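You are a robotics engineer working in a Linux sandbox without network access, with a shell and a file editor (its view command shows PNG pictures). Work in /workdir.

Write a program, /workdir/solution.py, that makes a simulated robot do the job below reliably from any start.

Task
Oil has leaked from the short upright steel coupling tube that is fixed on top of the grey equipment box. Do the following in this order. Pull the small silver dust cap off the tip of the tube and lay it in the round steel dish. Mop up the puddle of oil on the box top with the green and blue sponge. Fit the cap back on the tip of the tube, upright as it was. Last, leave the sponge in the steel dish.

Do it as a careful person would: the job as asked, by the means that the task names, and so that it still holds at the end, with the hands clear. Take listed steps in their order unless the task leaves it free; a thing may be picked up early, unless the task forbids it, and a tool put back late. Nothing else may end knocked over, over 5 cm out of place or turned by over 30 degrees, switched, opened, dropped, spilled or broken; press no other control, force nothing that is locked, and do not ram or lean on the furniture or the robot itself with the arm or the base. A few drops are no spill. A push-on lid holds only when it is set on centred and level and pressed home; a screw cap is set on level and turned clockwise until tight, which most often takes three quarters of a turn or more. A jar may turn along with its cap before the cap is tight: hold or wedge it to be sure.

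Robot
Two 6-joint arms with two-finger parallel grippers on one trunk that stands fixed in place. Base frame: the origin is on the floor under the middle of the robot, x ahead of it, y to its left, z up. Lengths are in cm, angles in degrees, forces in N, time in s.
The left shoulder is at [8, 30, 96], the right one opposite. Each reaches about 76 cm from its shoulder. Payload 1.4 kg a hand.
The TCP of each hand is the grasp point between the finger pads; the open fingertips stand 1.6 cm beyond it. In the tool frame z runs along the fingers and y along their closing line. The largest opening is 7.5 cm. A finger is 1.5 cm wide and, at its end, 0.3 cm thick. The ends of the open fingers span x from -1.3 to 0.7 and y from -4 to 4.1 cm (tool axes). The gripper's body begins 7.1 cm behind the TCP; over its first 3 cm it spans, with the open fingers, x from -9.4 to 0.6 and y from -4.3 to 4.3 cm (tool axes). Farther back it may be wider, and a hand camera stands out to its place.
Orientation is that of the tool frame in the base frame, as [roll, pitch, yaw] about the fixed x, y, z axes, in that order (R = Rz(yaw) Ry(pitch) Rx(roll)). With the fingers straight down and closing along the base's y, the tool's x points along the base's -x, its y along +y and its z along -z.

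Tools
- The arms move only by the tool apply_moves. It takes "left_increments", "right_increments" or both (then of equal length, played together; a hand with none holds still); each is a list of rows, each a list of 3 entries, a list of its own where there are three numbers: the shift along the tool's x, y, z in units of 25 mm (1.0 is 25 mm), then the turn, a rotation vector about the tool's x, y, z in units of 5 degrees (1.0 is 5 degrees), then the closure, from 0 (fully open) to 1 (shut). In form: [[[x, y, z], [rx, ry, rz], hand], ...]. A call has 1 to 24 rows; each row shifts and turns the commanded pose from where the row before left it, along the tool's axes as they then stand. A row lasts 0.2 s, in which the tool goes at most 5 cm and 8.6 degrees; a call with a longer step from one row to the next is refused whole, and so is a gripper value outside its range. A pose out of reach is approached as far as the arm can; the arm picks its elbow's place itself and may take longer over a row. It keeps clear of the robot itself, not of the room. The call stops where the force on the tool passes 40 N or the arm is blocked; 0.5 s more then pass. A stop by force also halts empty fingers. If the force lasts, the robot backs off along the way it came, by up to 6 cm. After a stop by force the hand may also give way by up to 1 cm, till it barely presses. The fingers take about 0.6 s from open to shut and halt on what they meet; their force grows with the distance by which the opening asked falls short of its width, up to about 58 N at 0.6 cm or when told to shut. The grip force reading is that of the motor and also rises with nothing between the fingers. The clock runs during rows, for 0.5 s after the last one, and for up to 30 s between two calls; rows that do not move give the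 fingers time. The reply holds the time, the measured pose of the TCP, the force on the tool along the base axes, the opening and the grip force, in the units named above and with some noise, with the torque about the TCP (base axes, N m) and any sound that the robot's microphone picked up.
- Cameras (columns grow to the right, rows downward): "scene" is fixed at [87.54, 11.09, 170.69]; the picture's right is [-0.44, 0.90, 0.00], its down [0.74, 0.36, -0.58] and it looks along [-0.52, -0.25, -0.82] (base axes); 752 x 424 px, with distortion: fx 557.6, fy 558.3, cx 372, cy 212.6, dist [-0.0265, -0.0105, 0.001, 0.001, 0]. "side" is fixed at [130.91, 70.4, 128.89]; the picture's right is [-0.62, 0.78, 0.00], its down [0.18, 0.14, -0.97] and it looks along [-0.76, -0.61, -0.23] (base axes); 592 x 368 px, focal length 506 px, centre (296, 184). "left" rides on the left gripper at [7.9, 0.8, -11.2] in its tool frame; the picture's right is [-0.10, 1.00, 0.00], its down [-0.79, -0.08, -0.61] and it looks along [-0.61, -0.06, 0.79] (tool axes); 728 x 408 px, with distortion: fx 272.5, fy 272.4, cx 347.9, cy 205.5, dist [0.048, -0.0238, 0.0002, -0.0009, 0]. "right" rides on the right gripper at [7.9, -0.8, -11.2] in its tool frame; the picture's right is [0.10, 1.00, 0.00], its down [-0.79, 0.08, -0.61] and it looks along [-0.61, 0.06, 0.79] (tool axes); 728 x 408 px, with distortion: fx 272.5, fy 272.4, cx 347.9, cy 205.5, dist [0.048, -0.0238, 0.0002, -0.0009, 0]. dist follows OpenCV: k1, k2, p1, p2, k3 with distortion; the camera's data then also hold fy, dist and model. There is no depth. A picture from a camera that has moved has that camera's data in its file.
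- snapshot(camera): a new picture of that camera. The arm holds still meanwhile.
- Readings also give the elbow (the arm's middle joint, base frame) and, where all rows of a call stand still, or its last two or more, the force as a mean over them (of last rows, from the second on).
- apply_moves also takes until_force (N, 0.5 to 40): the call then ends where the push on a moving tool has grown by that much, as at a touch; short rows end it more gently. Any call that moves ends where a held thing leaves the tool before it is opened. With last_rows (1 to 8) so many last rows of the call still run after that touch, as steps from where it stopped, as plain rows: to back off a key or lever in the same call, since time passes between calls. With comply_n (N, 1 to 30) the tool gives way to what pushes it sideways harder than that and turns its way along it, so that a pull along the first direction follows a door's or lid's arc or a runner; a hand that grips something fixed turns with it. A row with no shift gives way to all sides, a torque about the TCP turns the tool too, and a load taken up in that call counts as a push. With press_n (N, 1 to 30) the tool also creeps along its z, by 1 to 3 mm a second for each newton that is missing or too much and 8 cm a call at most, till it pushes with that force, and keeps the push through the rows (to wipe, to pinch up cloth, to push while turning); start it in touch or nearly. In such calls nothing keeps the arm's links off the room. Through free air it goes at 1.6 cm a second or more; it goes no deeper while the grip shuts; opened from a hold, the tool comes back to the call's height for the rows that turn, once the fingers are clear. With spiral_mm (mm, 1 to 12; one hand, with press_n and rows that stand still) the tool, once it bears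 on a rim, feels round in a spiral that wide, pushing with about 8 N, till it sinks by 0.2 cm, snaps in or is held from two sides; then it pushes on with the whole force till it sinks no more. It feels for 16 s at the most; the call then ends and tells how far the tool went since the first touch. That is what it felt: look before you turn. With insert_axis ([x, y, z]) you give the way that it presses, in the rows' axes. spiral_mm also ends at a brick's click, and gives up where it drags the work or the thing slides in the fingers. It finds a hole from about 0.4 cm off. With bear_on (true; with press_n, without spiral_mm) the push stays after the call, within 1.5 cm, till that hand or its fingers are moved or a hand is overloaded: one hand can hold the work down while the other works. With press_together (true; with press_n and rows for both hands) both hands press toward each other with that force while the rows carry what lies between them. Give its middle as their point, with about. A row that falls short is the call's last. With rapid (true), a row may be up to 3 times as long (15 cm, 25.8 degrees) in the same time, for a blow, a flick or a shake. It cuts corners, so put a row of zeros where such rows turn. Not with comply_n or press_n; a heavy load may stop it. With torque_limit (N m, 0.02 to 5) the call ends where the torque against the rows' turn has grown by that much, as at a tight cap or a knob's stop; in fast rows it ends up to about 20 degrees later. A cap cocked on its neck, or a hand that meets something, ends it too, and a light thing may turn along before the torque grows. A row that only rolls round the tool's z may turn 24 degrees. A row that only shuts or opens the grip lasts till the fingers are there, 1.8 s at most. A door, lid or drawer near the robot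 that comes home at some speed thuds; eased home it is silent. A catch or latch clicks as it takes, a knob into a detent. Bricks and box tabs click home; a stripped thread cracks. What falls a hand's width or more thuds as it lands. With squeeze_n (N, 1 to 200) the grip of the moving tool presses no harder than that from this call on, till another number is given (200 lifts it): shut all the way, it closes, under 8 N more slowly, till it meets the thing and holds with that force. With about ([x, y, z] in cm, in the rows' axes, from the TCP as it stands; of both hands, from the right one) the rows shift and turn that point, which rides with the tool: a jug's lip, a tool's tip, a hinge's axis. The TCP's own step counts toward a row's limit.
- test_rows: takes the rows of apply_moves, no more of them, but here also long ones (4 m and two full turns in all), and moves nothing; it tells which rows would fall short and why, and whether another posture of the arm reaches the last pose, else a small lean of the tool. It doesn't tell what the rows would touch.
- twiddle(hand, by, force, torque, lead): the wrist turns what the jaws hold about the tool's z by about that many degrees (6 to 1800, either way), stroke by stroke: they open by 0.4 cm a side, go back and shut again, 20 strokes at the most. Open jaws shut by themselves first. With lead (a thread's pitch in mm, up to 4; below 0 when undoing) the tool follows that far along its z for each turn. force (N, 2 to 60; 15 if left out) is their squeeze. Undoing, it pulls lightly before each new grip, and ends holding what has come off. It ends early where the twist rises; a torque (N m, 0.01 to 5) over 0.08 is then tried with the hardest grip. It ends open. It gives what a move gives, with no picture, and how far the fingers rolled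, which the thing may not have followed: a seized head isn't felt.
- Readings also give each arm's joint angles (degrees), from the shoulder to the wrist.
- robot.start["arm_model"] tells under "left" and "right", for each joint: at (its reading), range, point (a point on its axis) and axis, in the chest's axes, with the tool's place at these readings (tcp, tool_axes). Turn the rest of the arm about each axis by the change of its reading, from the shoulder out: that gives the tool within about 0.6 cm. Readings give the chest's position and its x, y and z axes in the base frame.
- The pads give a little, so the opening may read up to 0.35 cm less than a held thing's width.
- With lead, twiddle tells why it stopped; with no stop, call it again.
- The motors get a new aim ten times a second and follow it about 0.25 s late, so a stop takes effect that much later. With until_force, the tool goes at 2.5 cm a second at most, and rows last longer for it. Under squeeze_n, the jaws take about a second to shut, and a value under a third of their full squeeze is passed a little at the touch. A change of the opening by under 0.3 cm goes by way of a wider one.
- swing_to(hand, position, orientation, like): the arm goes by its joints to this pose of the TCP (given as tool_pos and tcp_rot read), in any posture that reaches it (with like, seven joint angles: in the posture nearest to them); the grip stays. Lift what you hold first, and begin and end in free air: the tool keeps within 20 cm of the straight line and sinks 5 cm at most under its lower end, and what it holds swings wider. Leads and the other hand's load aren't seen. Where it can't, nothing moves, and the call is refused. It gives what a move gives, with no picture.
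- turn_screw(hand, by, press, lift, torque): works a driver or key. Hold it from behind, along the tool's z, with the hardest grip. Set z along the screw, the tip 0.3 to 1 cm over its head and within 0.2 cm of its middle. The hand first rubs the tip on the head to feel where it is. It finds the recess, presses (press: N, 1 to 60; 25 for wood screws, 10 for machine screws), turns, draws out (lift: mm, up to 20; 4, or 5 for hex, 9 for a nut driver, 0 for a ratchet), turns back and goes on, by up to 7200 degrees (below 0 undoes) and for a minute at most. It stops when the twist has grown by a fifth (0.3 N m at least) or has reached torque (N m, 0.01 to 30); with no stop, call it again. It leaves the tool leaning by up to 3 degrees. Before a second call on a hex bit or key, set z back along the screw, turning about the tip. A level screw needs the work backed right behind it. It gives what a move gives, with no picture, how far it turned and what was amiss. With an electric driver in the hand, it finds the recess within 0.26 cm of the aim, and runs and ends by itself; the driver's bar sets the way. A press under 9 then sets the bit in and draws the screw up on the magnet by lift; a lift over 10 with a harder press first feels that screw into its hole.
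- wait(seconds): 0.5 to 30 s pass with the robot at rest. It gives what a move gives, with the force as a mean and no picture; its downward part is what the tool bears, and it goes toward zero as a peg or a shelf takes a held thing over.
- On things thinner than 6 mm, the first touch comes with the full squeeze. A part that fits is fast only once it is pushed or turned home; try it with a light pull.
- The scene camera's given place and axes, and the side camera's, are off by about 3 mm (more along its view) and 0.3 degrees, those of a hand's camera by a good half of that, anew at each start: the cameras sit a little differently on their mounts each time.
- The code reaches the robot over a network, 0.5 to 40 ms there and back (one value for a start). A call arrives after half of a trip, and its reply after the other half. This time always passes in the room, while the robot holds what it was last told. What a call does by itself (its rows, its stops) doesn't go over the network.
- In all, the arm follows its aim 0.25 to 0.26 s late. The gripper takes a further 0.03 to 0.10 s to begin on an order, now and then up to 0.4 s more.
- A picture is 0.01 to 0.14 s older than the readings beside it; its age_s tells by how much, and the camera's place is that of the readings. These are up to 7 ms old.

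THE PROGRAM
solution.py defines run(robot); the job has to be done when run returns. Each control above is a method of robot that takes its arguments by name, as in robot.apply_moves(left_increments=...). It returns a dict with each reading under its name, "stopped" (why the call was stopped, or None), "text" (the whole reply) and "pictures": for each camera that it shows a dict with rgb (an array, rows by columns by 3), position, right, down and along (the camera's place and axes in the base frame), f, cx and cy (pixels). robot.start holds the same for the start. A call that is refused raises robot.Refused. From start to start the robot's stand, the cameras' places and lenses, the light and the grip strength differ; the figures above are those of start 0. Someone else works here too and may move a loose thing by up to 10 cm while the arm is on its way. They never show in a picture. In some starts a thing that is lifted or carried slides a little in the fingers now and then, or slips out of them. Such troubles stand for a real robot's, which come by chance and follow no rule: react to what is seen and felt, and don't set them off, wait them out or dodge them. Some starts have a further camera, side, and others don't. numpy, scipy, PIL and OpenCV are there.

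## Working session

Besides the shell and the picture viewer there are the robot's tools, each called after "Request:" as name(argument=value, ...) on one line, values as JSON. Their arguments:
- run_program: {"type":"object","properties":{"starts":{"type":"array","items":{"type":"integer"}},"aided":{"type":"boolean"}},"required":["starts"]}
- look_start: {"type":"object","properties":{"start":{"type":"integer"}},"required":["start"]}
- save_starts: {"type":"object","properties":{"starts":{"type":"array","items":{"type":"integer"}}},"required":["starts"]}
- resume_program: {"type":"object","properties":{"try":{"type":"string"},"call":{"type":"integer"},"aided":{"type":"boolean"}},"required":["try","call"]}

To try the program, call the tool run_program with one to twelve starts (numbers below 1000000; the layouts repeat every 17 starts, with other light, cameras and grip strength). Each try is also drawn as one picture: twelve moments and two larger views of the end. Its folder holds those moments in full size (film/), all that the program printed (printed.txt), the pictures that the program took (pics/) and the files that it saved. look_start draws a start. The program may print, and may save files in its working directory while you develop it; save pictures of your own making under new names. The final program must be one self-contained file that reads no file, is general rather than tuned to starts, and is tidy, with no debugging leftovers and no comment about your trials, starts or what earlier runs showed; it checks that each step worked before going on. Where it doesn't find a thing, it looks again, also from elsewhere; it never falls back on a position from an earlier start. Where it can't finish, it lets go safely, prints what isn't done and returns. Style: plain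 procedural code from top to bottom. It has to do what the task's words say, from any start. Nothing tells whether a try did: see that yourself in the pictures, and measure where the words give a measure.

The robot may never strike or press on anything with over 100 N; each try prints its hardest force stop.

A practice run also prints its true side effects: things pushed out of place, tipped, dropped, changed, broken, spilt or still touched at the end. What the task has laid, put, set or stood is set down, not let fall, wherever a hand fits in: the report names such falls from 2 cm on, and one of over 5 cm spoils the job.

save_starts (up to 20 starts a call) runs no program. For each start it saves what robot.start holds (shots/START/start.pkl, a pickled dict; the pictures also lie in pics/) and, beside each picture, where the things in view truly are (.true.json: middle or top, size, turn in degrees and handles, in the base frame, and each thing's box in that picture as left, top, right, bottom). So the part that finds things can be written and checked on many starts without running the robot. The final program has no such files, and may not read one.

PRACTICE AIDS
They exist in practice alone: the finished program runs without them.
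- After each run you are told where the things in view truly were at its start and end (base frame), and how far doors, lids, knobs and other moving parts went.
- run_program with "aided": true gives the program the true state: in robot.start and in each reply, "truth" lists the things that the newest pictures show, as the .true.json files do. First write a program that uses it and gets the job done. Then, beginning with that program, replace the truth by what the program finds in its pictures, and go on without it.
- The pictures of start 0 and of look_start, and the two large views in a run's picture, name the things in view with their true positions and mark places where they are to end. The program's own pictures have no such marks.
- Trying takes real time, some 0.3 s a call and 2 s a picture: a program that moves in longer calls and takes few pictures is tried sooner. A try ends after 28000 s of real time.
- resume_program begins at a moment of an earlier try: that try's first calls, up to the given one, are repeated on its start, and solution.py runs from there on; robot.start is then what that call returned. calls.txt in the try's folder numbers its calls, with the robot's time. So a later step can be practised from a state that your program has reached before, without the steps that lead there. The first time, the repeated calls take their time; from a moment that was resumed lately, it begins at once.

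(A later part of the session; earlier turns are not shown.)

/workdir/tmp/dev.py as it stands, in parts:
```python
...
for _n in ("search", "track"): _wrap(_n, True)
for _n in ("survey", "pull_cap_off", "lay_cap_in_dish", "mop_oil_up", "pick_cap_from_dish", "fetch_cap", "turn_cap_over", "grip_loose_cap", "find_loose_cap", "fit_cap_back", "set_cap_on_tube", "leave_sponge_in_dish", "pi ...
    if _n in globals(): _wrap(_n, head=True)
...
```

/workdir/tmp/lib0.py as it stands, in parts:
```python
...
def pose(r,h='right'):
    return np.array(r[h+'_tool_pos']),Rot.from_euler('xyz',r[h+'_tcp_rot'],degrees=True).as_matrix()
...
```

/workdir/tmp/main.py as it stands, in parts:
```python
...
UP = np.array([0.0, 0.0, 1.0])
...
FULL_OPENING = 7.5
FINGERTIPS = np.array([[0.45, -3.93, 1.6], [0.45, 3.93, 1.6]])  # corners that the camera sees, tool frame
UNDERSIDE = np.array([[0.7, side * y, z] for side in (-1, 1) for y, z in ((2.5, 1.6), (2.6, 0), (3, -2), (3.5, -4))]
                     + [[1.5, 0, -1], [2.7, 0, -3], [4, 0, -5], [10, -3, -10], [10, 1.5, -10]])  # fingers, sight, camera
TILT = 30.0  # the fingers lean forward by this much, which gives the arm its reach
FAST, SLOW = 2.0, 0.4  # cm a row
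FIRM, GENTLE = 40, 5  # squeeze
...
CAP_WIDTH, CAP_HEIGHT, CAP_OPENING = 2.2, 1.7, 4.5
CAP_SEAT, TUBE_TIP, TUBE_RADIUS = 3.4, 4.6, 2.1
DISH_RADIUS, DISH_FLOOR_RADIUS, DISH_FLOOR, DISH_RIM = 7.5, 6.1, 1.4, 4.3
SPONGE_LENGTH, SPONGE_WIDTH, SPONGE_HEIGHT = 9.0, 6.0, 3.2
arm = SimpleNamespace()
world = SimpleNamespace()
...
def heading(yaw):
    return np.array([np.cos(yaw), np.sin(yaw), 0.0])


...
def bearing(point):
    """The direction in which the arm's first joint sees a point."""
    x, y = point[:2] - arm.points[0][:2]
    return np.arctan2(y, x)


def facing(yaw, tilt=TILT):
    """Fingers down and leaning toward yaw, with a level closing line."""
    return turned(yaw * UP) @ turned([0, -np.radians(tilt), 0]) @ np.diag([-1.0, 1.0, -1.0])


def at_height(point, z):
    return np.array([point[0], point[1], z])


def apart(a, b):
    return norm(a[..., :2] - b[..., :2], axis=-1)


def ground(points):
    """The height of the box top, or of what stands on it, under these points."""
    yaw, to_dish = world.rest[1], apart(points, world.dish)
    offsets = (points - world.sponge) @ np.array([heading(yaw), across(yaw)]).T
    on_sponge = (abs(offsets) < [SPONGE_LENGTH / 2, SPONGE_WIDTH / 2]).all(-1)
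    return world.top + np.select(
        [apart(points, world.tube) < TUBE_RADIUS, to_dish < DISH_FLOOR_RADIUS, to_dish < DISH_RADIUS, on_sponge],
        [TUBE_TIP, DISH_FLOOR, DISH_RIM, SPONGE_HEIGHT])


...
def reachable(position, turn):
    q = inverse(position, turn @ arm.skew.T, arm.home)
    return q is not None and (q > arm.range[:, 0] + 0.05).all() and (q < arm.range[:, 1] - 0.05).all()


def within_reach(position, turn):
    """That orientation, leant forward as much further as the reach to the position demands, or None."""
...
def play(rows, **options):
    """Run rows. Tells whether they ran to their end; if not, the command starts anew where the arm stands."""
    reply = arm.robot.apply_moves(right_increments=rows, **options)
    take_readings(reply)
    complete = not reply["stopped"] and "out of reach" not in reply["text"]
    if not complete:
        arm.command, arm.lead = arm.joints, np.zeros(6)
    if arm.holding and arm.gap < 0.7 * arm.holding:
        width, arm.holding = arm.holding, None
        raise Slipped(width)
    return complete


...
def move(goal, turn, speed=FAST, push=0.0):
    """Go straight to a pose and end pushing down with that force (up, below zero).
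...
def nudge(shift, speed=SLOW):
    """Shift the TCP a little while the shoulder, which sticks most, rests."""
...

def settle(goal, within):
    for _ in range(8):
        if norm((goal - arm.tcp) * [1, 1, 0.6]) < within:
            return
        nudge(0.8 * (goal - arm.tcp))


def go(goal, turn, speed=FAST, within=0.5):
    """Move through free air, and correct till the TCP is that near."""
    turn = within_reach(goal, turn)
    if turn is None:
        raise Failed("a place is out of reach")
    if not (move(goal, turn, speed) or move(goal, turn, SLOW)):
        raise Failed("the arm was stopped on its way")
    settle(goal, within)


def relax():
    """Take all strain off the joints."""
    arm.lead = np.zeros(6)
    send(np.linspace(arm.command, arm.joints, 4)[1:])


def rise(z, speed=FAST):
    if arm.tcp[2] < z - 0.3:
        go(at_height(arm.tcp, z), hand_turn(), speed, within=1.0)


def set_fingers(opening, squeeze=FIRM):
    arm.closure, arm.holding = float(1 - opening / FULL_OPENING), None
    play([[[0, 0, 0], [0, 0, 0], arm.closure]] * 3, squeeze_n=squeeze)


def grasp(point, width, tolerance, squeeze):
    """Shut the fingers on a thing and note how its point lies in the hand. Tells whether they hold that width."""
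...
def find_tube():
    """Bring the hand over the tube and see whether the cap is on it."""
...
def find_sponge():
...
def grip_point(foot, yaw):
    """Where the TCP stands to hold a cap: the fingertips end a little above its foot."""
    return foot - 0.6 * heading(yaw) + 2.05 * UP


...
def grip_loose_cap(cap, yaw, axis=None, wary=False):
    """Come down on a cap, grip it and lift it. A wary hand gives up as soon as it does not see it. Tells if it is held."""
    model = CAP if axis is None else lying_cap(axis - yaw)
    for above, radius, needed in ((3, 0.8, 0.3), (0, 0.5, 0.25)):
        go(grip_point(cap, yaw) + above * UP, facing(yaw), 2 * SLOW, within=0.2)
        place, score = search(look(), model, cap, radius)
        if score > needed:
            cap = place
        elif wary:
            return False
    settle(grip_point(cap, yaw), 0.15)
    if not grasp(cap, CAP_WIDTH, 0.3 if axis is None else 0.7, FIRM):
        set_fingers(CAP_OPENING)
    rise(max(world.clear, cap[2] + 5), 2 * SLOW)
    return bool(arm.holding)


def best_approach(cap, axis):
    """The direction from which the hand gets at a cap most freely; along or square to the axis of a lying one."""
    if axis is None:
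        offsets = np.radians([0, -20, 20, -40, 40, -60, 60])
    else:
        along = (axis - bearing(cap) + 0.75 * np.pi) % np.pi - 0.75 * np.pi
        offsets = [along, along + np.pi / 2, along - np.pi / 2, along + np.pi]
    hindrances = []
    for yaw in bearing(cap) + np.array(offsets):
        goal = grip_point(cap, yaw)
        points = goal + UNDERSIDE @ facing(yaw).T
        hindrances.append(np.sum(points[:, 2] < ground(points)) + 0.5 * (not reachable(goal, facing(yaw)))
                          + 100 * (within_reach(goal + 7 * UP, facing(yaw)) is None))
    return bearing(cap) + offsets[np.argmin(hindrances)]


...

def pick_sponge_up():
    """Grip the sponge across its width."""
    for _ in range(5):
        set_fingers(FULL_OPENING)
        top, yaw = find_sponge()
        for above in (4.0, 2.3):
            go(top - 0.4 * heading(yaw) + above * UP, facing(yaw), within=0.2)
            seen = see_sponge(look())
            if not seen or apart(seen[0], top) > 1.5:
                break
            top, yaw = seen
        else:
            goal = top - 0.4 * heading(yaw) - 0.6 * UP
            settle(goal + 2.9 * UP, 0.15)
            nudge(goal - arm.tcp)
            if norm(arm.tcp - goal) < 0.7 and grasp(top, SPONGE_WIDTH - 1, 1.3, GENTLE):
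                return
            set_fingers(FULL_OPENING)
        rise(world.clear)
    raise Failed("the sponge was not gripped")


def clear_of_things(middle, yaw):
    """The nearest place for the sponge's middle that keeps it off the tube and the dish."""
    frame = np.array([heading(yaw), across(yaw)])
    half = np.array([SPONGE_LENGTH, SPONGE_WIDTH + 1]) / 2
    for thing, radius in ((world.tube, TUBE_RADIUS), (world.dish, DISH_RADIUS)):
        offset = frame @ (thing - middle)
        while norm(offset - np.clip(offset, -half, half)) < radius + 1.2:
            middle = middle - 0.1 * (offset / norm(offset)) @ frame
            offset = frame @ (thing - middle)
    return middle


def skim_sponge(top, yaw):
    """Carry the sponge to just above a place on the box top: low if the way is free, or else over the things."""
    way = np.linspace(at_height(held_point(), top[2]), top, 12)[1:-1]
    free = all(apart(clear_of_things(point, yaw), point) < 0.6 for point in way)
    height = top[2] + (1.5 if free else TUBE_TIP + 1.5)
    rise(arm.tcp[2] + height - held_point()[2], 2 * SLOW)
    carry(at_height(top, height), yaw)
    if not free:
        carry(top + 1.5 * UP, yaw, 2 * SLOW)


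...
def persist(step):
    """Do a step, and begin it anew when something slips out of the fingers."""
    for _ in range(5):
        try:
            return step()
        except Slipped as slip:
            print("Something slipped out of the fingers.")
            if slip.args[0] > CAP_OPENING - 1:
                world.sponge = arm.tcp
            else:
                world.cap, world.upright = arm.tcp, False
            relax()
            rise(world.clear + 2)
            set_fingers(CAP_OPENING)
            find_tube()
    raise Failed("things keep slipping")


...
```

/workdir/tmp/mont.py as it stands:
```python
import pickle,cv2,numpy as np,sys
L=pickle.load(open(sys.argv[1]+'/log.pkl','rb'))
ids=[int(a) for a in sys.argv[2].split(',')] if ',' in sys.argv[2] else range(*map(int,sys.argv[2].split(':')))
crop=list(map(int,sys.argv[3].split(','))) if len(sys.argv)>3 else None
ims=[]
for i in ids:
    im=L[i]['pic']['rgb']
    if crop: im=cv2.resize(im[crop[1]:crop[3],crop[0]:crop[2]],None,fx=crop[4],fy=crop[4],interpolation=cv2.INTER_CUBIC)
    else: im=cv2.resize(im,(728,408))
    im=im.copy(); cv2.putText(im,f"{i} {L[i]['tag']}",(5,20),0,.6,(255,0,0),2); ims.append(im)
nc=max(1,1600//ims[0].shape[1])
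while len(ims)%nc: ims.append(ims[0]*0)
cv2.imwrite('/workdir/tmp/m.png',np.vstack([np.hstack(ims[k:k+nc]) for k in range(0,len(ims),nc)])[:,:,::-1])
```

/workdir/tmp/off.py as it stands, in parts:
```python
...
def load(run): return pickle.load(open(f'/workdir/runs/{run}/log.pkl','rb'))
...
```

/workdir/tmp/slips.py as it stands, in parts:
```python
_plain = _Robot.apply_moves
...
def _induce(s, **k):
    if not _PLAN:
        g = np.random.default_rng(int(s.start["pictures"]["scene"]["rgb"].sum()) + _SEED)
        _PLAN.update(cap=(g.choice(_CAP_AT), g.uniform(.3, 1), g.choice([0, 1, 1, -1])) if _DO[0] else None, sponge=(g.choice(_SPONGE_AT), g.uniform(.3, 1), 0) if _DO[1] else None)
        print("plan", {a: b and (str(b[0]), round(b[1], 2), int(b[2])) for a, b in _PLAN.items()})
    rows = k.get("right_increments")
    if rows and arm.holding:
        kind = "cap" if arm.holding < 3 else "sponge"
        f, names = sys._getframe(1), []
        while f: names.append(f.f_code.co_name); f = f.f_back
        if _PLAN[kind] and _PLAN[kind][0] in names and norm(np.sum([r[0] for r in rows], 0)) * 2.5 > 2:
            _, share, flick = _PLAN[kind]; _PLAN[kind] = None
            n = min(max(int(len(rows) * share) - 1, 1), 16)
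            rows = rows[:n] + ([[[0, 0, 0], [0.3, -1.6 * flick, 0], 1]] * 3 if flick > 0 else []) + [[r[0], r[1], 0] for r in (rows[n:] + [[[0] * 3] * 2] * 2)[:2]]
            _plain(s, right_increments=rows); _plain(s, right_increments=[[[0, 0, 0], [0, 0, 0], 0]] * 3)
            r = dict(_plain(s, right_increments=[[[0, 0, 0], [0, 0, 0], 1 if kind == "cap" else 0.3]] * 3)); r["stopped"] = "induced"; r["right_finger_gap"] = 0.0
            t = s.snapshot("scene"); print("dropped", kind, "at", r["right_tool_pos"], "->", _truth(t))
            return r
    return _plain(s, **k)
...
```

```bash
cd /workdir && sed -n 517,560p runs/017_start6/trace.txt | sed "s/ cap\[[^/]*\/[A-Za-z0-9]*//; s/^ *//" | cut -c1-150; python - <<'E'
import re
t=open('/workdir/runs/017_start6/trace.txt').read().split('\n')
ids=[l.split()[1] for l in t[517:560] if 'shot' in l]
print(ids)
import os; os.system(f"python tmp/mont.py runs/017_start6 {','.join(ids[:2])}")
E
```

```text
== leave_sponge_in_dish
== pick_sponge_up
#263 t508.3 [55.93, -26.35, 98.52] [-177.8, 29.0, -174.5] gap 7.44/0.1  sponge[48.7, -5.6, 88.2]/None
#264 t513.0 [42.93, -5.57, 98.32] [-178.6, 28.8, -145.7] gap 7.44/0.0  sponge[48.7, -5.6, 88.2]/None
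move [42.94 -5.64 98.56]  err [-0.01  0.07 -0.24]
shot 59 right find_sponge<pick_sponge_up<leave_sponge_in_dish
see_sponge [] -> ([48.62 -5.78 90.07], 0.20)
#266 t515.8 [48.25, -5.75, 93.74] [-179.0, 29.0, -167.9] gap 7.44/0.0  sponge[48.7, -5.6, 88.2]/None
move [48.23 -5.86 94.07]  err [ 0.02  0.11 -0.33]
#267 t516.8 [48.13, -5.91, 93.91] [-178.9, 28.5, -167.9] gap 7.44/0.2  sponge[48.7, -5.6, 88.2]/None
nudge [-0.02 -0.09  0.26]
shot 60 right pick_sponge_up<leave_sponge_in_dish
see_sponge [] -> ([48.76 -5.87 90.  ], 0.20)
#269 t518.1 [48.35, -5.91, 92.5] [-178.7, 29.4, -168.0] gap 7.44/0.0  sponge[48.7, -5.6, 88.2]/None
move [48.37 -5.95 92.3 ]  err [-0.02  0.04  0.2 ]
shot 61 right pick_sponge_up<leave_sponge_in_dish
see_sponge [] -> ([48.75 -5.85 89.95], 0.20)
#271 t519.1 [48.35, -5.87, 92.38] [-178.8, 29.5, -168.0] gap 7.44/0.4  sponge[48.7, -5.6, 88.2]/None
nudge [ 0.01 -0.02 -0.2 ]
#272 t521.5 [48.98, -5.18, 89.85] [178.8, 32.6, -169.1] gap 7.48/0.9  sponge[48.7, -5.5, 88.2]/None
nudge [ 0.01 -0.06 -3.03]
#273 t522.6 [48.98, -5.18, 89.85] [178.8, 32.6, -169.1] gap 7.48/0.2  sponge[48.7, -5.5, 88.2]/None
#274 t524.3 [48.95, -5.11, 94.05] [179.1, 31.9, -168.5] gap 7.43/0.1  sponge[48.4, -5.6, 88.2]/None
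move [48.98 -5.18 94.67]  err [-0.03  0.07 -0.62]
#275 t525.4 [48.95, -5.1, 94.06] [179.1, 31.9, -168.5] gap 7.43/0.0  sponge[48.4, -5.6, 88.2]/None
#276 t526.5 [48.84, -5.16, 94.09] [179.2, 31.5, -168.4] gap 7.43/0.0  sponge[48.4, -5.6, 88.2]/None
move [48.95 -5.1  94.67]  err [-0.11 -0.06 -0.58]
#277 t528.9 [43.39, -8.75, 98.32] [-178.4, 29.1, -149.5] gap 7.43/0.0  sponge[48.4, -5.6, 88.2]/None
move [43.41 -8.75 98.56]  err [-0.02 -0.   -0.24]
shot 62 right find_sponge<pick_sponge_up<leave_sponge_in_dish
see_sponge [] -> ([48.56 -6.03 89.98], 0.17)
#279 t531.5 [48.14, -6.17, 93.58] [-178.6, 28.7, -169.2] gap 7.43/0.1  sponge[48.4, -5.6, 88.2]/None
move [48.16 -6.09 93.98]  err [-0.02 -0.08 -0.4 ]
#280 t532.4 [48.11, -6.14, 94.06] [-178.6, 28.7, -169.2] gap 7.43/0.0  sponge[48.4, -5.6, 88.2]/None
nudge [0.02 0.06 0.32]
shot 63 right pick_sponge_up<leave_sponge_in_dish
see_sponge [] -> ([48.4  -5.69 90.02], 0.18)
#282 t533.8 [48.07, -5.76, 92.45] [-178.7, 29.4, -169.1] gap 7.43/0.0  sponge[48.4, -5.6, 88.2]/None
move [48.01 -5.76 92.32]  err [ 0.06 -0.    0.13]
shot 64 right pick_sponge_up<leave_sponge_in_dish
see_sponge [] -> ([48.41 -5.65 89.92], 0.18)
#284 t534.8 [48.01, -5.71, 92.24] [-178.6, 29.4, -168.9] gap 7.43/0.0  sponge[48.4, -5.6, 88.2]/None
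nudge [-0.04  0.03 -0.18]
#285 t537.1 [48.55, -5.11, 89.86] [179.4, 32.2, -169.7] gap 7.47/1.3  sponge[48.4, -5.5, 88.2]/None
['59', '60', '61', '62', '63', '64']
```

View /workdir/tmp/m.png

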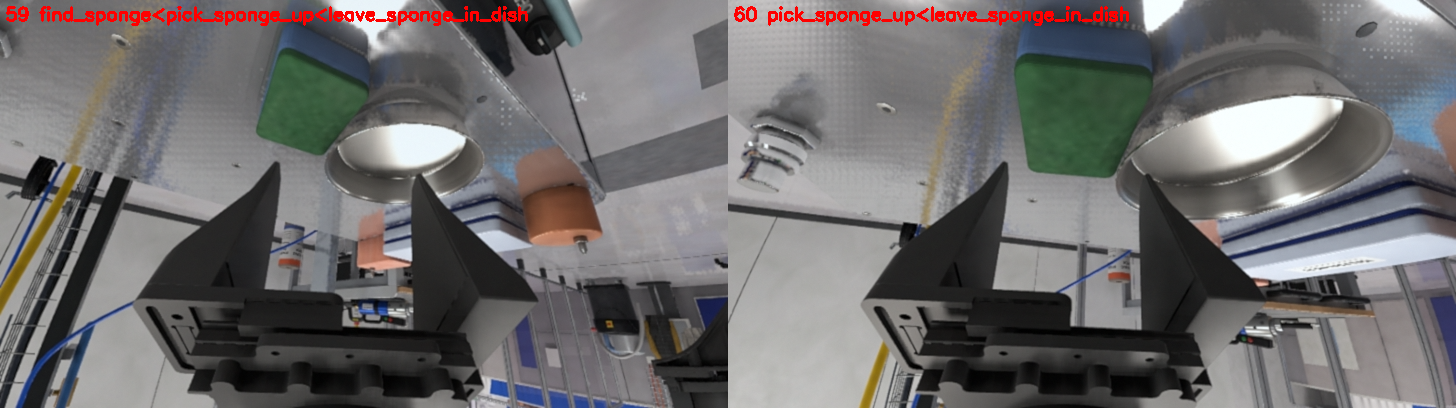

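```bash
cd /workdir && ls -t tmp | head -50; sed -n 255,266p runs/017_start6/calls.txt | cut -c1-200; sed -n 44,52p runs/017_start1/calls.txt | cut -c1-200; tail -30 runs/016_start1/solution.py
```

```text
m.png
prog.py
cut.sh
slips.py
v8.py
tries.py
dev.py
main.py
main_v3.py
v7.py
v6.py
multi.py
exp2.py
lying.py
v5.py
exp1.py
v4.py
v3.py
main_v2.py
v2.py
v1.py
m0.png
main_v1.py
va3.py
va2.py
vs1.py
reach.py
va1.py
jumps.py
vc1.py
summ.py
t4.py
t3.py
t2.py
off.py
t1.py
prof6.py
m1.png
prof5.py
vis4.py
fing2.py
vis3.py
vis2.py
prof4.py
prof3.py
prof2.py
prof.py
vis1.py
vis0.py
stiff.py
255 491.4 s apply_moves
256 494.2 s apply_moves
257 494.2 s snapshot
258 498.4 s apply_moves
259 499.7 s apply_moves
260 501.0 s apply_moves
261 505.9 s apply_moves
262 506.0 s snapshot
263 508.3 s apply_moves
264 513.0 s apply_moves
265 513.0 s snapshot
266 515.8 s apply_moves
44 70.2 s apply_moves
45 70.2 s snapshot
46 75.6 s apply_moves
47 80.7 s apply_moves
48 80.7 s snapshot
49 86.1 s apply_moves
50 86.1 s snapshot
51 91.5 s apply_moves
52 93.8 s apply_moves
        g = foot - .6 * heading(y) + 9 * UP
        if within_reach(g, facing(y)) is not None:
            go(g, facing(y)); look()
def _exp(robot):
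    start_arm(robot); world.clear = arm.tcp[2] + 10
    park_left_arm(robot); survey(); find_tube(); pull_cap_off()
    rng = np.random.default_rng(int(abs(arm.skew[0, 2]) * 1e6))
    off = world.tube + CAP_SEAT * UP + .85 * UP - np.array([o for o in robot.start["truth"] if "dust cap" in o["name"]][0]["centre"])
    arm.held = in_hand(held_point() + .85 * UP)
    for k in range(8):
        if k % 3 == 2: p = world.dish + np.r_[rng.uniform(-2, 2, 2), 0]
        else: p = world.tube + (world.dish - world.tube) * rng.uniform(.2, .45) + np.r_[rng.uniform(-1, 2), 0, 0]
        p = at_height(p, world.top + rng.uniform(7.5, 9))
        y = bearing(p) + rng.uniform(-.6, .6)
        rise(world.clear + 1)
        go(p, facing(y, rng.choice([58, 60, 30])))
        set_fingers(CAP_OPENING); arm.robot.wait(seconds=1.5)
        _wide(p)
        c, tilt = _cap()
        print("drop", k, p, "->", c, tilt, end=" ")
        if c[2] < 86: return
        foot = c + off - UP * (1.1 if 45 < tilt < 135 else .85)
        _close(foot)
        y = bearing(foot)
        for above in (7, 3, 0):
            go(foot - .6 * heading(y) + (2.05 + above) * UP, facing(y), 2 * SLOW, within=.3)
        print(grasp(c + off, CAP_WIDTH, .7, FIRM), arm.gap)
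        if not arm.holding: return
        rise(world.clear, 2 * SLOW); look()
_run = _exp
```

```bash
cd /workdir && cp tmp/main.py tmp/main_v4.py && python - <<'E'
p='tmp/main.py'; s=open(p).read()
def rep(a,b):
    global s
    assert s.count(a)==1,(s.count(a),a)
    s=s.replace(a,b)
rep('''UNDERSIDE = np.array([[0.7, side * y, z] for side in (-1, 1) for y, z in ((2.5, 1.6), (2.6, 0), (3, -2), (3.5, -4))]
                     + [[1.5, 0, -1], [2.7, 0, -3], [4, 0, -5], [10, -3, -10], [10, 1.5, -10]])  # fingers, sight, camera
''','''FINGER = np.array([[0.7, 2.6, 1.6], [0.7, 3.1, 0], [0.7, 4, -2.9], [-1.3, 2.6, 1.6], [-3.1, 2.9, -0.7]])  # open for the cap
CAMERA_AND_SIGHT = np.array([[10, -3, -10], [10, 1.5, -10], [4, 0, -5], [2.7, 0, -3], [1.5, 0, -1]])
UNDERSIDE = np.vstack([FINGER, FINGER * [1, -1, 1], CAMERA_AND_SIGHT])
''')
rep('''    if arm.holding and arm.gap < 0.7 * arm.holding:
''','''    if arm.holding and (arm.gap < 0.7 * arm.holding or "left the tool" in str(reply["stopped"])):
''')
rep('''def settle(goal, within):
    for _ in range(8):
        if norm((goal - arm.tcp) * [1, 1, 0.6]) < within:
            return
        nudge(0.8 * (goal - arm.tcp))
''','''def settle(goal, within):
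    """Correct till the TCP is that near. Tells whether the hand is free; if something holds it back, it eases off."""
    for _ in range(8):
        if norm((goal - arm.tcp) * [1, 1, 0.6]) < within:
            break
        start, shift = arm.tcp, 0.8 * (goal - arm.tcp)
        nudge(shift)
        if norm(shift) > 0.65 and (arm.tcp - start) @ shift < 0.2 * shift @ shift:
            relax()
            return False
    return True
''')
rep('''    """Move through free air, and correct till the TCP is that near."""''','''    """Move through free air to within that much of a pose."""''')
rep('''    for above, radius, needed in ((3, 0.8, 0.3), (0, 0.5, 0.25)):
        go(grip_point(cap, yaw) + above * UP, facing(yaw), 2 * SLOW, within=0.2)
''','''    slant = 0.5 if apart(cap, world.dish) > DISH_FLOOR_RADIUS else 0  # outside the dish, reach in under its rim
    for above, radius, needed in ((3, 0.8, 0.3), (0, 0.5, 0.25)):
        go(grip_point(cap, yaw) + above * (UP - slant * heading(yaw)), facing(yaw), 2 * SLOW, within=0.2)
''')
rep('''    settle(grip_point(cap, yaw), 0.15)
    if not grasp(cap, CAP_WIDTH, 0.3 if axis is None else 0.7, FIRM):
''','''    if not (settle(grip_point(cap, yaw), 0.15) and grasp(cap, CAP_WIDTH, 0.3 if axis is None else 0.7, FIRM)):
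''')
rep('''        offsets = np.radians([0, -20, 20, -40, 40, -60, 60])
''','''        offsets = np.radians(np.arange(-100, 101, 10))
''')
rep('''    hindrances = []
    for yaw in bearing(cap) + np.array(offsets):
        goal = grip_point(cap, yaw)
        points = goal + UNDERSIDE @ facing(yaw).T
        hindrances.append(np.sum(points[:, 2] < ground(points)) + 0.5 * (not reachable(goal, facing(yaw)))
                          + 100 * (within_reach(goal + 7 * UP, facing(yaw)) is None))
    return bearing(cap) + offsets[np.argmin(hindrances)]
''','''    slack, costs = 0.7 * np.array([heading(angle) for angle in np.arange(8) * np.pi / 4]), []
    for offset in offsets:
        yaw = bearing(cap) + offset
        goal = grip_point(cap, yaw)
        points = goal + UNDERSIDE @ facing(yaw).T + slack[:, None]
        touching = np.sum(points[..., 2] < ground(points)) / len(slack)
        costs.append(touching + 0.2 * abs(offset) + 0.5 * (not reachable(goal, facing(yaw)))
                     + 100 * (within_reach(goal + 7 * UP, facing(yaw)) is None))
    return bearing(cap) + offsets[np.argmin(costs)]
''')
# sponge
a=s.index('def pick_sponge_up():'); b=s.index('def clear_of_things('); c=s.index('def skim_sponge(')
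pick,clear=s[a:b],s[b:c]
drag='''def drag_sponge(top, shift):
    """Press the shut fingertips on the sponge and slide it along the box top."""
    turn = facing(bearing(top))
    start = top - turn @ FINGERTIPS.mean(0)
    set_fingers(0)
    go(start + 3 * UP, turn)
    for goal in (start, start + shift):
        move(goal, turn, SLOW, push=4)
    relax()
    rise(world.clear)


'''
pick=pick.replace('''    for _ in range(5):
        set_fingers(FULL_OPENING)
        top, yaw = find_sponge()
''','''    for attempt in range(7):
        top, yaw = find_sponge()
        shift = clear_of_things(top, yaw) - top
        if attempt % 3 == 0 and norm(shift) > 0.5 and top[2] < world.top + SPONGE_HEIGHT + 0.7:
            drag_sponge(top, shift * (1 + 1.5 / norm(shift)))
            continue
        set_fingers(FULL_OPENING)
''').replace('"""Grip the sponge across its width."""','"""Grip the sponge across its width; where it lies too close to something, make room for the fingers first."""')
s=s[:a]+clear+drag+pick+s[c:]
rep('''            if slip.args[0] > CAP_OPENING - 1:
                world.sponge = arm.tcp
            else:
                world.cap, world.upright = arm.tcp, False
            relax()
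            rise(world.clear + 2)
            set_fingers(CAP_OPENING)
            find_tube()
''','''            place, sponge = arm.tcp, slip.args[0] > CAP_WIDTH + 1
            relax()
            set_fingers(FULL_OPENING if sponge else CAP_OPENING)
            rise(world.clear + 2)
            if sponge:
                world.sponge = place
            else:
                world.cap, world.upright = place, False
                find_tube()
''')
open(p,'w').write(s)
E
grep -n "set_fingers" tmp/main.py; cat > tmp/ba.py <<'E'
from off import *
L=load('017_start1'); e=L[16]
for k,v in e['world'].items(): setattr(world,k,v)
print(world.dish,world.sponge,world.tube)
for r in (7.6,8.5,9.5,10.5,11.5,12.5):
    out=[]
    for a in range(-150,181,30):
        cap=at_height(world.dish+r*heading(np.radians(a)),world.top)
        yaw=best_approach(cap,None); goal=grip_point(cap,yaw); p=goal+UNDERSIDE@facing(yaw).T
        out.append(f"{np.degrees(yaw-bearing(cap)):5.0f}/{np.sum(p[:,2]<ground(p))}")
    print(r,*out)
E
cd tmp && python ba.py
```

```text
263:def set_fingers(opening, squeeze=FIRM):
270:    set_fingers(0, squeeze)
301:            set_fingers(opening)
737:    set_fingers(CAP_OPENING)
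751:            set_fingers(CAP_OPENING)
788:        set_fingers(CAP_OPENING)
826:    set_fingers(CAP_OPENING)
840:    set_fingers(CAP_OPENING)
916:    set_fingers(CAP_OPENING)
971:    set_fingers(0)
987:        set_fingers(FULL_OPENING)
1000:            set_fingers(FULL_OPENING)
1080:            set_fingers(FULL_OPENING if sponge else CAP_OPENING)
1103:        set_fingers(FULL_OPENING)
[42.99  4.53 86.74] [ 42.3  -10.04  90.08] [ 54.81 -26.54  86.94]
7.6    10/2   -10/2   -30/2   -70/1   -40/1   -10/1    10/1   -10/1    10/1    40/1    70/1   100/1
8.5     0/2     0/2    40/2    70/2   -40/3   -10/3    10/2     0/2    10/3    40/3   -60/2   -30/2
9.5   -10/0    20/0    60/1    80/0   -60/1   -30/2     0/2    10/1    40/1    60/2   -80/0   -50/0
10.5     0/0    40/0    60/3    70/0   -10/1   -30/1   -10/0    10/0   -10/1    10/1   -70/0   -40/0
11.5     0/0   -60/0   -20/4    40/0    40/0     0/1    90/0   -80/0    20/1   -30/0     0/0   -10/0
12.5     0/0   -60/0     0/4    20/0    20/0     0/0     0/0     0/0    10/0   -20/0     0/0     0/0
```

```bash
cd /workdir && python - <<'E'
p='tmp/main.py'; s=open(p).read()
def rep(a,b):
    global s
    assert s.count(a)==1,(s.count(a),a)
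    s=s.replace(a,b)
rep('''    for attempt in range(7):
        top, yaw = find_sponge()
''','''    for attempt in range(7):
        set_fingers(FULL_OPENING)
        top, yaw = find_sponge()
''')
rep('''            continue
        set_fingers(FULL_OPENING)
        for above in (4.0, 2.3):''','''            continue
        for above in (4.0, 2.3):''')
rep('''def ground(points):
    """The height of the box top, or of what stands on it, under these points."""''','''def in_dish(point):
    return apart(point, world.dish) < DISH_FLOOR_RADIUS


def ground(points, dish_floor=DISH_FLOOR):
    """The height of the box top, or of what stands on it, under these points."""''')
rep('''    yaw, to_dish = world.rest[1], apart(points, world.dish)
''','''    yaw = world.rest[1]
''')
rep('''        [apart(points, world.tube) < TUBE_RADIUS, to_dish < DISH_FLOOR_RADIUS, to_dish < DISH_RADIUS, on_sponge],
        [TUBE_TIP, DISH_FLOOR, DISH_RIM, SPONGE_HEIGHT])''','''        [apart(points, world.tube) < TUBE_RADIUS, in_dish(points), apart(points, world.dish) < DISH_RADIUS, on_sponge],
        [TUBE_TIP, dish_floor, DISH_RIM, SPONGE_HEIGHT])''')
rep('''    slant = 0.5 if apart(cap, world.dish) > DISH_FLOOR_RADIUS else 0  # outside the dish, reach in under its rim
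''','''    slant = 0 if in_dish(cap) else 0.5  # from outside, the fingers reach in under the dish's rim
''')
rep('''        touching = np.sum(points[..., 2] < ground(points)) / len(slack)
''','''        touching = np.sum(points[..., 2] < ground(points, DISH_FLOOR if in_dish(cap) else DISH_RIM)) / len(slack)
''')
open(p,'w').write(s)
E
sed -i 's/"grip_cap_on_tube"):/"grip_cap_on_tube", "drag_sponge"):/' tmp/dev.py
cd tmp && sed -i 's/ground(p))/ground(p,DISH_RIM))/' ba.py && python ba.py && cd .. && python - <<'E'
p='/workdir/tmp/slips.py'; s=open(p).read()
s=s.replace('''            r = dict(_plain(s, right_increments=[[[0, 0, 0], [0, 0, 0], 1 if kind == "cap" else 0.3]] * 3)); r["stopped"] = "induced"; r["right_finger_gap"] = 0.0''','''            r = dict(_plain(s, right_increments=[[[0, 0, 0], [0, 0, 0], 1 if kind == "cap" else 0.3]] * 3)); r["stopped"] = "induced: left the tool"''')
open(p,'w').write(s)
E
(cat tmp/main.py tmp/dev.py; echo "_SEED, _DO = 0, (1, 1)"; cat tmp/slips.py) > solution.py; python -c "import ast;ast.parse(open('/workdir/solution.py').read())"
```

```text
[42.99  4.53 86.74] [ 42.3  -10.04  90.08] [ 54.81 -26.54  86.94]
7.6    10/3   -10/3    30/3    60/3    70/4   100/4    10/5   -10/5  -100/4   -80/3   -50/3   -20/3
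8.5   -30/2     0/2    40/2    70/2   100/2   100/3   -20/4    20/3  -100/2  -100/2   -70/2   -30/2
9.5   -10/0    20/0    60/1    80/0   100/1   -30/3     0/3    10/2    40/2  -100/0   -80/0   -50/0
10.5     0/0    40/0    60/3    70/0   100/0   -30/1   -10/1    10/1    30/1  -100/0   -70/0   -40/0
11.5     0/0   -60/0   -20/4    40/0    40/0     0/1    90/0   -80/0    20/1   -30/0     0/0   -10/0
12.5     0/0   -60/0     0/4    20/0    20/0     0/0     0/0     0/0    10/0   -20/0     0/0     0/0
```

Request:
run_program(starts=[1,5,6,7], aided=true)

```text
start 1: the program ran to its end; ended at 1021 s after 461 calls; force stops 0; side effects: coupling cap tipped; picture: runs/018_start1/film.png
truly, at the start (base frame, cm): coupling dust cap middle [55.0, -26.5, 90.9], turned 0.0 degrees; parts dish top [43.4, 5.0, 88.0], turned 0.0 degrees; sponge middle [42.4, -10.0, 88.2]; antenna middle [55.3, -31.7, 70.0], turned to 0.0 degrees (shut 0.0, open 180.0); round locating nest middle [38.0, 31.0, 90.7], turned 0.0 degrees; pendant stop button middle [31.1, -8.0, 80.3], slid to 0.0 (shut 0.0, open 0.5); emergency stop button middle [68.7, -32.7, 74.9], slid to 0.0 (shut 0.0, open 0.6); steel parts dish middle [43.4, 5.0, 88.7], turned 0.0 degrees; blue reset button middle [68.8, -30.6, 68.7], slid to -0.0 (shut 0.0, open 0.3); sealed kit pack middle [54.5, 30.5, 90.6], turned 1.0 degrees; sealed kit pack middle [54.3, 30.5, 87.9], turned 0.0 degrees; cordless control pendant middle [30.8, 1.0, 67.5], turned -90.0 degrees; pendant power switch middle [31.1, 10.0, 79.5], turned to 90.0 degrees (shut 0.0, open 90.0)
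truly, at the end (base frame, cm): coupling dust cap middle [40.0, -23.2, 87.7], turned -171.0 degrees; parts dish top [43.4, 5.0, 88.0], turned 0.0 degrees; sponge middle [42.4, -10.0, 88.2]; round locating nest middle [38.0, 31.0, 90.7], turned 0.0 degrees; pendant stop button middle [31.1, -8.0, 80.3], slid to 0.0 (shut 0.0, open 0.5); steel parts dish middle [43.4, 5.0, 88.7], turned 0.0 degrees; sealed kit pack middle [54.5, 30.5, 90.6], turned 1.0 degrees; sealed kit pack middle [54.3, 30.5, 87.9], turned 0.0 degrees; emergency stop button middle [68.7, -32.7, 74.9], slid to 0.0 (shut 0.0, open 0.6); pendant power switch middle [31.1, 10.0, 79.5], turned to 90.0 degrees (shut 0.0, open 90.0); cordless control pendant middle [30.8, 1.0, 67.5], turned -90.0 degrees
truly, parts that move: antenna turns from 0 (shut) to 180 (open) degrees: 0 at the start, 0 to 0 on the way, 0 at the end; pendant stop button slides from 0 (shut) to 5 (open) mm: 0 at the start, 0 to 0 on the way, 0 at the end; emergency stop button slides from 0 (shut) to 6 (open) mm: 0 at the start, 0 to 0 on the way, 0 at the end; blue reset button slides from 0 (shut) to 3 (open) mm: -0 at the start, -0 to -0 on the way, -0 at the end; pendant power switch turns from 0 (shut) to 90 (open) degrees: 90 at the start, 90 to 90 on the way, 90 at the end; equipment box door turns from 0 (shut) to 110 (open) degrees: 0 at the start, 0 to 0 on the way, 0 at the end
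plan {'cap': ('set_down_in_dish', 0.73, 0), 'sponge': ('wipe', 0.75, 0)}
dropped cap at [45.03, -2.53, 94.18] -> cap[48.3, -3.1, 87.4]/180 sponge[42.4, -10.0, 88.2]/None
Something slipped out of the fingers.
Stopped, as the cap was not stood up. Not done: lay the cap in the dish, mop up the oil, fit the cap back on, leave the sponge in the dish.
calls 461 t 1021.0 cpu 38 sounds [(22, 'pop')] stops []

start 5: the program ran to its end; ended at 1214 s after 564 calls; force stops 0; side effects: coupling cap tipped; picture: runs/018_start5/film.png
truly, at the start (base frame, cm): coupling dust cap middle [55.0, -21.5, 90.9], turned 0.0 degrees; parts dish top [43.4, 10.0, 88.0], turned 0.0 degrees; sponge middle [42.4, -5.0, 88.2]; pendant power switch middle [31.1, 15.0, 79.5], turned to 90.0 degrees (shut 0.0, open 90.0); round locating nest middle [38.0, 36.0, 90.7], turned 0.0 degrees; steel parts dish middle [43.4, 10.0, 88.7], turned 0.0 degrees; antenna middle [55.3, -26.7, 70.0], turned to 0.0 degrees (shut 0.0, open 180.0); sealed kit pack middle [54.3, 35.5, 87.9], turned 0.0 degrees; sealed kit pack middle [54.5, 35.5, 90.6], turned 1.0 degrees; cordless control pendant middle [30.8, 6.0, 67.5], turned -90.0 degrees; pendant stop button middle [31.1, -3.0, 80.3], slid to 0.0 (shut 0.0, open 0.5); emergency stop button middle [68.7, -27.7, 74.9], slid to 0.0 (shut 0.0, open 0.6); blue reset button middle [68.8, -25.6, 68.7], slid to -0.0 (shut 0.0, open 0.3); oblong locating nest middle [71.9, 36.5, 90.7], turned 1.0 degrees
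truly, at the end (base frame, cm): coupling dust cap middle [40.4, -19.0, 87.7], turned -163.0 degrees; parts dish top [43.4, 10.0, 88.0], turned 0.0 degrees; sponge middle [42.8, -5.2, 88.2]; round locating nest middle [38.0, 36.0, 90.7], turned 0.0 degrees; pendant stop button middle [31.1, -3.0, 80.3], slid to 0.0 (shut 0.0, open 0.5); sealed kit pack middle [54.5, 35.5, 90.6], turned 1.0 degrees; sealed kit pack middle [54.3, 35.5, 87.9], turned 0.0 degrees; steel parts dish middle [43.4, 10.0, 88.7], turned 0.0 degrees; antenna middle [55.3, -26.7, 70.0], turned to 0.0 degrees (shut 0.0, open 180.0); pendant power switch middle [31.1, 15.0, 79.5], turned to 90.0 degrees (shut 0.0, open 90.0); emergency stop button middle [68.7, -27.7, 74.9], slid to 0.0 (shut 0.0, open 0.6); cordless control pendant middle [30.8, 6.0, 67.5], turned -90.0 degrees; oblong locating nest middle [71.9, 36.5, 90.7], turned 1.0 degrees
truly, parts that move: pendant power switch turns from 0 (shut) to 90 (open) degrees: 90 at the start, 90 to 90 on the way, 90 at the end; antenna turns from 0 (shut) to 180 (open) degrees: 0 at the start, 0 to 0 on the way, 0 at the end; pendant stop button slides from 0 (shut) to 5 (open) mm: 0 at the start, 0 to 0 on the way, 0 at the end; emergency stop button slides from 0 (shut) to 6 (open) mm: 0 at the start, 0 to 0 on the way, 0 at the end; blue reset button slides from 0 (shut) to 3 (open) mm: -0 at the start, -0 to -0 on the way, -0 at the end; equipment box isolator turns from 0 (shut) to 90 (open) degrees: 90 at the start, 90 to 90 on the way, 90 at the end
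plan {'cap': ('set_cap_on_tube', 0.53, 1), 'sponge': ('wipe', 0.34, 0)}
dropped sponge at [41.85, -9.54, 90.21] -> cap[43.5, 10.0, 88.8]/0 sponge[42.3, -8.9, 88.2]/None
Something slipped out of the fingers.
dropped cap at [48.76, -6.31, 94.55] -> cap[53.1, -0.8, 87.4]/180 sponge[42.8, -5.2, 88.2]/None
Something slipped out of the fingers.
Stopped, as the cap was not stood up. Not done: fit the cap back on, leave the sponge in the dish.
calls 564 t 1214.3 cpu 47 sounds [(23, 'pop')] stops []

start 6: the program ran to its end; ended at 1037 s after 485 calls; force stops 0; side effects: coupling cap tipped; picture: runs/018_start6/film.png
truly, at the start (base frame, cm): coupling dust cap middle [60.0, -26.5, 90.9], turned 0.0 degrees; parts dish top [48.4, 5.0, 88.0], turned 0.0 degrees; sponge middle [47.4, -10.0, 88.2]; round locating nest middle [43.0, 31.0, 90.7], turned 0.0 degrees; pendant power switch middle [36.1, 10.0, 79.5], turned to 90.0 degrees (shut 0.0, open 90.0); pendant stop button middle [36.1, -8.0, 80.3], slid to 0.0 (shut 0.0, open 0.5); antenna middle [60.3, -31.7, 70.0], turned to 0.0 degrees (shut 0.0, open 180.0); sealed kit pack middle [59.3, 30.5, 87.9], turned 0.0 degrees; sealed kit pack middle [59.5, 30.5, 90.6], turned 1.0 degrees; steel parts dish middle [48.4, 5.0, 88.7], turned 0.0 degrees; cordless control pendant middle [35.8, 1.0, 67.5], turned -90.0 degrees; blue reset button middle [73.8, -30.6, 68.7], slid to -0.0 (shut 0.0, open 0.3)
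truly, at the end (base frame, cm): coupling dust cap middle [46.4, -22.9, 87.7], turned 11.0 degrees; parts dish top [48.4, 5.0, 88.0], turned 0.0 degrees; sponge middle [47.4, -10.0, 88.2]; round locating nest middle [43.0, 31.0, 90.7], turned 0.0 degrees; pendant stop button middle [36.1, -8.0, 80.3], slid to 0.0 (shut 0.0, open 0.5); steel parts dish middle [48.4, 5.0, 88.7], turned 0.0 degrees; sealed kit pack middle [59.5, 30.5, 90.6], turned 1.0 degrees; sealed kit pack middle [59.3, 30.5, 87.9], turned 0.0 degrees; emergency stop button middle [73.7, -32.7, 74.9], slid to 0.0 (shut 0.0, open 0.6); pendant power switch middle [36.1, 10.0, 79.5], turned to 90.0 degrees (shut 0.0, open 90.0); cordless control pendant middle [35.8, 1.0, 67.5], turned -90.0 degrees
truly, parts that move: pendant power switch turns from 0 (shut) to 90 (open) degrees: 90 at the start, 90 to 90 on the way, 90 at the end; pendant stop button slides from 0 (shut) to 5 (open) mm: 0 at the start, 0 to 0 on the way, 0 at the end; antenna turns from 0 (shut) to 180 (open) degrees: 0 at the start, 0 to 0 on the way, 0 at the end; blue reset button slides from 0 (shut) to 3 (open) mm: -0 at the start, -0 to -0 on the way, -0 at the end; emergency stop button slides from 0 (shut) to 6 (open) mm: 0 at the start, 0 to 0 on the way, 0 at the end
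plan {'cap': ('set_down_in_dish', 0.64, 1), 'sponge': ('set_down_in_dish', 0.44, 0)}
dropped cap at [52.11, -5.64, 93.99] -> cap[58.4, -7.8, 87.4]/180 sponge[47.4, -10.0, 88.2]/None
Something slipped out of the fingers.
Stopped, as the cap was not stood up. Not done: lay the cap in the dish, mop up the oil, fit the cap back on, leave the sponge in the dish.
calls 485 t 1037.1 cpu 36 sounds [(24, 'pop')] stops []

start 7: the program ran to its end; ended at 344 s after 185 calls; force stops 0; side effects: coupling cap tipped; picture: runs/018_start7/film.png
truly, at the start (base frame, cm): coupling dust cap middle [55.0, -26.5, 90.9], turned 0.0 degrees; parts dish top [43.4, 5.0, 88.0], turned 0.0 degrees; sponge middle [42.4, -10.0, 88.2]; round locating nest middle [38.0, 31.0, 90.7], turned 0.0 degrees; sealed kit pack middle [54.3, 30.5, 87.9], turned 0.0 degrees; sealed kit pack middle [54.5, 30.5, 90.6], turned 1.0 degrees; antenna middle [55.3, -31.7, 70.0], turned to 0.0 degrees (shut 0.0, open 180.0); pendant stop button middle [31.1, -8.0, 80.3], slid to 0.0 (shut 0.0, open 0.5); emergency stop button middle [68.7, -32.7, 74.9], slid to 0.0 (shut 0.0, open 0.6); steel parts dish middle [43.4, 5.0, 88.7], turned 0.0 degrees; blue reset button middle [68.8, -30.6, 68.7], slid to -0.0 (shut 0.0, open 0.3); oblong locating nest middle [71.9, 31.5, 90.7], turned 1.0 degrees; cordless control pendant middle [30.8, 1.0, 67.5], turned -90.0 degrees
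truly, at the end (base frame, cm): coupling dust cap middle [46.9, -5.5, 87.4], turned 17.0 degrees; parts dish top [43.4, 5.0, 88.0], turned 0.0 degrees; sponge middle [42.6, -10.0, 88.2]; round locating nest middle [38.0, 31.0, 90.7], turned 0.0 degrees; pendant stop button middle [31.1, -8.0, 80.3], slid to 0.0 (shut 0.0, open 0.5); sealed kit pack middle [54.5, 30.5, 90.6], turned 1.0 degrees; sealed kit pack middle [54.3, 30.5, 87.9], turned 0.0 degrees; steel parts dish middle [43.4, 5.0, 88.7], turned 0.0 degrees; pendant power switch middle [31.1, 10.0, 79.5], turned to 90.0 degrees (shut 0.0, open 90.0); cordless control pendant middle [30.8, 1.0, 67.5], turned -90.0 degrees; oblong locating nest middle [71.9, 31.5, 90.7], turned 1.0 degrees; antenna middle [55.3, -31.7, 70.0], turned to 0.0 degrees (shut 0.0, open 180.0)
truly, parts that move: antenna turns from 0 (shut) to 180 (open) degrees: 0 at the start, 0 to 0 on the way, 0 at the end; pendant stop button slides from 0 (shut) to 5 (open) mm: 0 at the start, 0 to 0 on the way, 0 at the end; emergency stop button slides from 0 (shut) to 6 (open) mm: 0 at the start, 0 to 0 on the way, 0 at the end; blue reset button slides from 0 (shut) to 3 (open) mm: -0 at the start, -0 to -0 on the way, -0 at the end; pendant power switch turns from 0 (shut) to 90 (open) degrees: 90 at the start, 90 to 90 on the way, 90 at the end
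plan {'cap': ('set_cap_on_tube', 0.45, 0), 'sponge': ('leave_sponge_in_dish', 0.81, 0)}
dropped cap at [47.22, -6.23, 94.85] -> cap[46.9, -5.5, 87.4]/180 sponge[42.6, -10.0, 88.2]/None
Something slipped out of the fingers.
Stopped, as the cap was not found. Not done: fit the cap back on, leave the sponge in the dish.
calls 185 t 344.2 cpu 31 sounds [(21, 'pop')] stops []
```

```bash
cd /workdir && for r in 1 5 6; do echo "--- $r"; grep "^== turn\|^== grip_loose\|best_approach\|grasp\|see_loose_cap\|shows_mouth" runs/018_start$r/trace.txt | sed 's/^ *//' | awk 'NR<=34' | tr '\n' '|' | sed 's/see_loose_cap \[\] -> /see/g; s/best_approach \[\] -> /appr /g; s/== grip_loose_cap|//g; s/== turn_cap_over|/TURN\n/g'; echo; done
```

```text
--- 1
grasp [] -> True|see([48.83 -2.53 86.49], None, 0.34)|see([48.85 -2.99 86.49], None, 0.34)|shows_mouth [] -> True|appr 1.96|grasp [] -> True|TURN
see([ 39.89 -23.58  86.49], 1.96, 0.28)|see([ 39.99 -23.72  86.49], 1.96, 0.40)|appr 0.39|grasp [] -> True|TURN
see([ 40.89 -23.38  86.49], 0.39, 0.27)|see([ 41.09 -23.58  86.49], 0.00, 0.28)|see([ 40.71 -23.8   86.49], 0.39, 0.39)|appr 0.39|grasp [] -> True|TURN
see([ 40.89 -22.78  86.49], None, 0.35)|see([ 40.51 -23.16  86.49], None, 0.45)|shows_mouth [] -> True|appr 0.20|grasp [] -> True|TURN
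see([ 40.29 -23.18  86.49], 1.96, 0.31)|see([ 40.07 -23.48  86.49], 1.96, 0.40)|appr 0.39|grasp [] -> True|TURN

--- 5
grasp [] -> True|grasp [] -> True|grasp [] -> True|grasp [] -> True|see([53.76 -0.91 86.11], None, 0.49)|see([53.86 -0.97 86.11], None, 0.46)|shows_mouth [] -> True|appr 0.55|grasp [] -> True|TURN
see([ 40.66 -19.32  86.11], 1.96, 0.31)|see([ 40.52 -19.54  86.11], 1.96, 0.40)|appr 0.39|grasp [] -> True|TURN
see([ 40.66 -19.32  86.11], 0.39, 0.34)|see([ 40.52 -19.38  86.11], 0.39, 0.42)|appr 0.39|grasp [] -> True|TURN
see([ 40.86 -19.12  86.11], None, 0.35)|see([ 40.72 -19.34  86.11], None, 0.45)|shows_mouth [] -> True|appr 0.30|grasp [] -> True|TURN
see([ 40.86 -19.12  86.11], 1.96, 0.31)|see([ 41.04 -19.18  86.11], 1.96, 0.41)|appr 0.39|
--- 6
grasp [] -> True|see([58.91 -7.64 86.5 ], None, 0.49)|see([58.69 -7.78 86.5 ], None, 0.44)|shows_mouth [] -> True|appr 0.40|grasp [] -> True|TURN
see([ 45.79 -22.78  86.5 ], 1.96, 0.36)|see([ 45.57 -23.    86.5 ], 1.96, 0.38)|appr 0.39|grasp [] -> True|TURN
see([ 45.79 -22.78  86.5 ], 0.00, 0.32)|see([ 45.57 -22.84  86.5 ], 0.39, 0.42)|appr 0.39|grasp [] -> True|TURN
see([ 45.79 -22.98  86.5 ], None, 0.45)|see([ 45.57 -23.12  86.5 ], None, 0.46)|shows_mouth [] -> True|appr 0.17|grasp [] -> True|TURN
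see([ 45.39 -23.18  86.5 ], 1.96, 0.34)|see([ 45.25 -23.24  86.5 ], 1.96, 0.40)|appr 0.39|grasp [] -> True|TURN
see([ 45.59 -24.58  86.5 ], 0.00, 0.34)|
```

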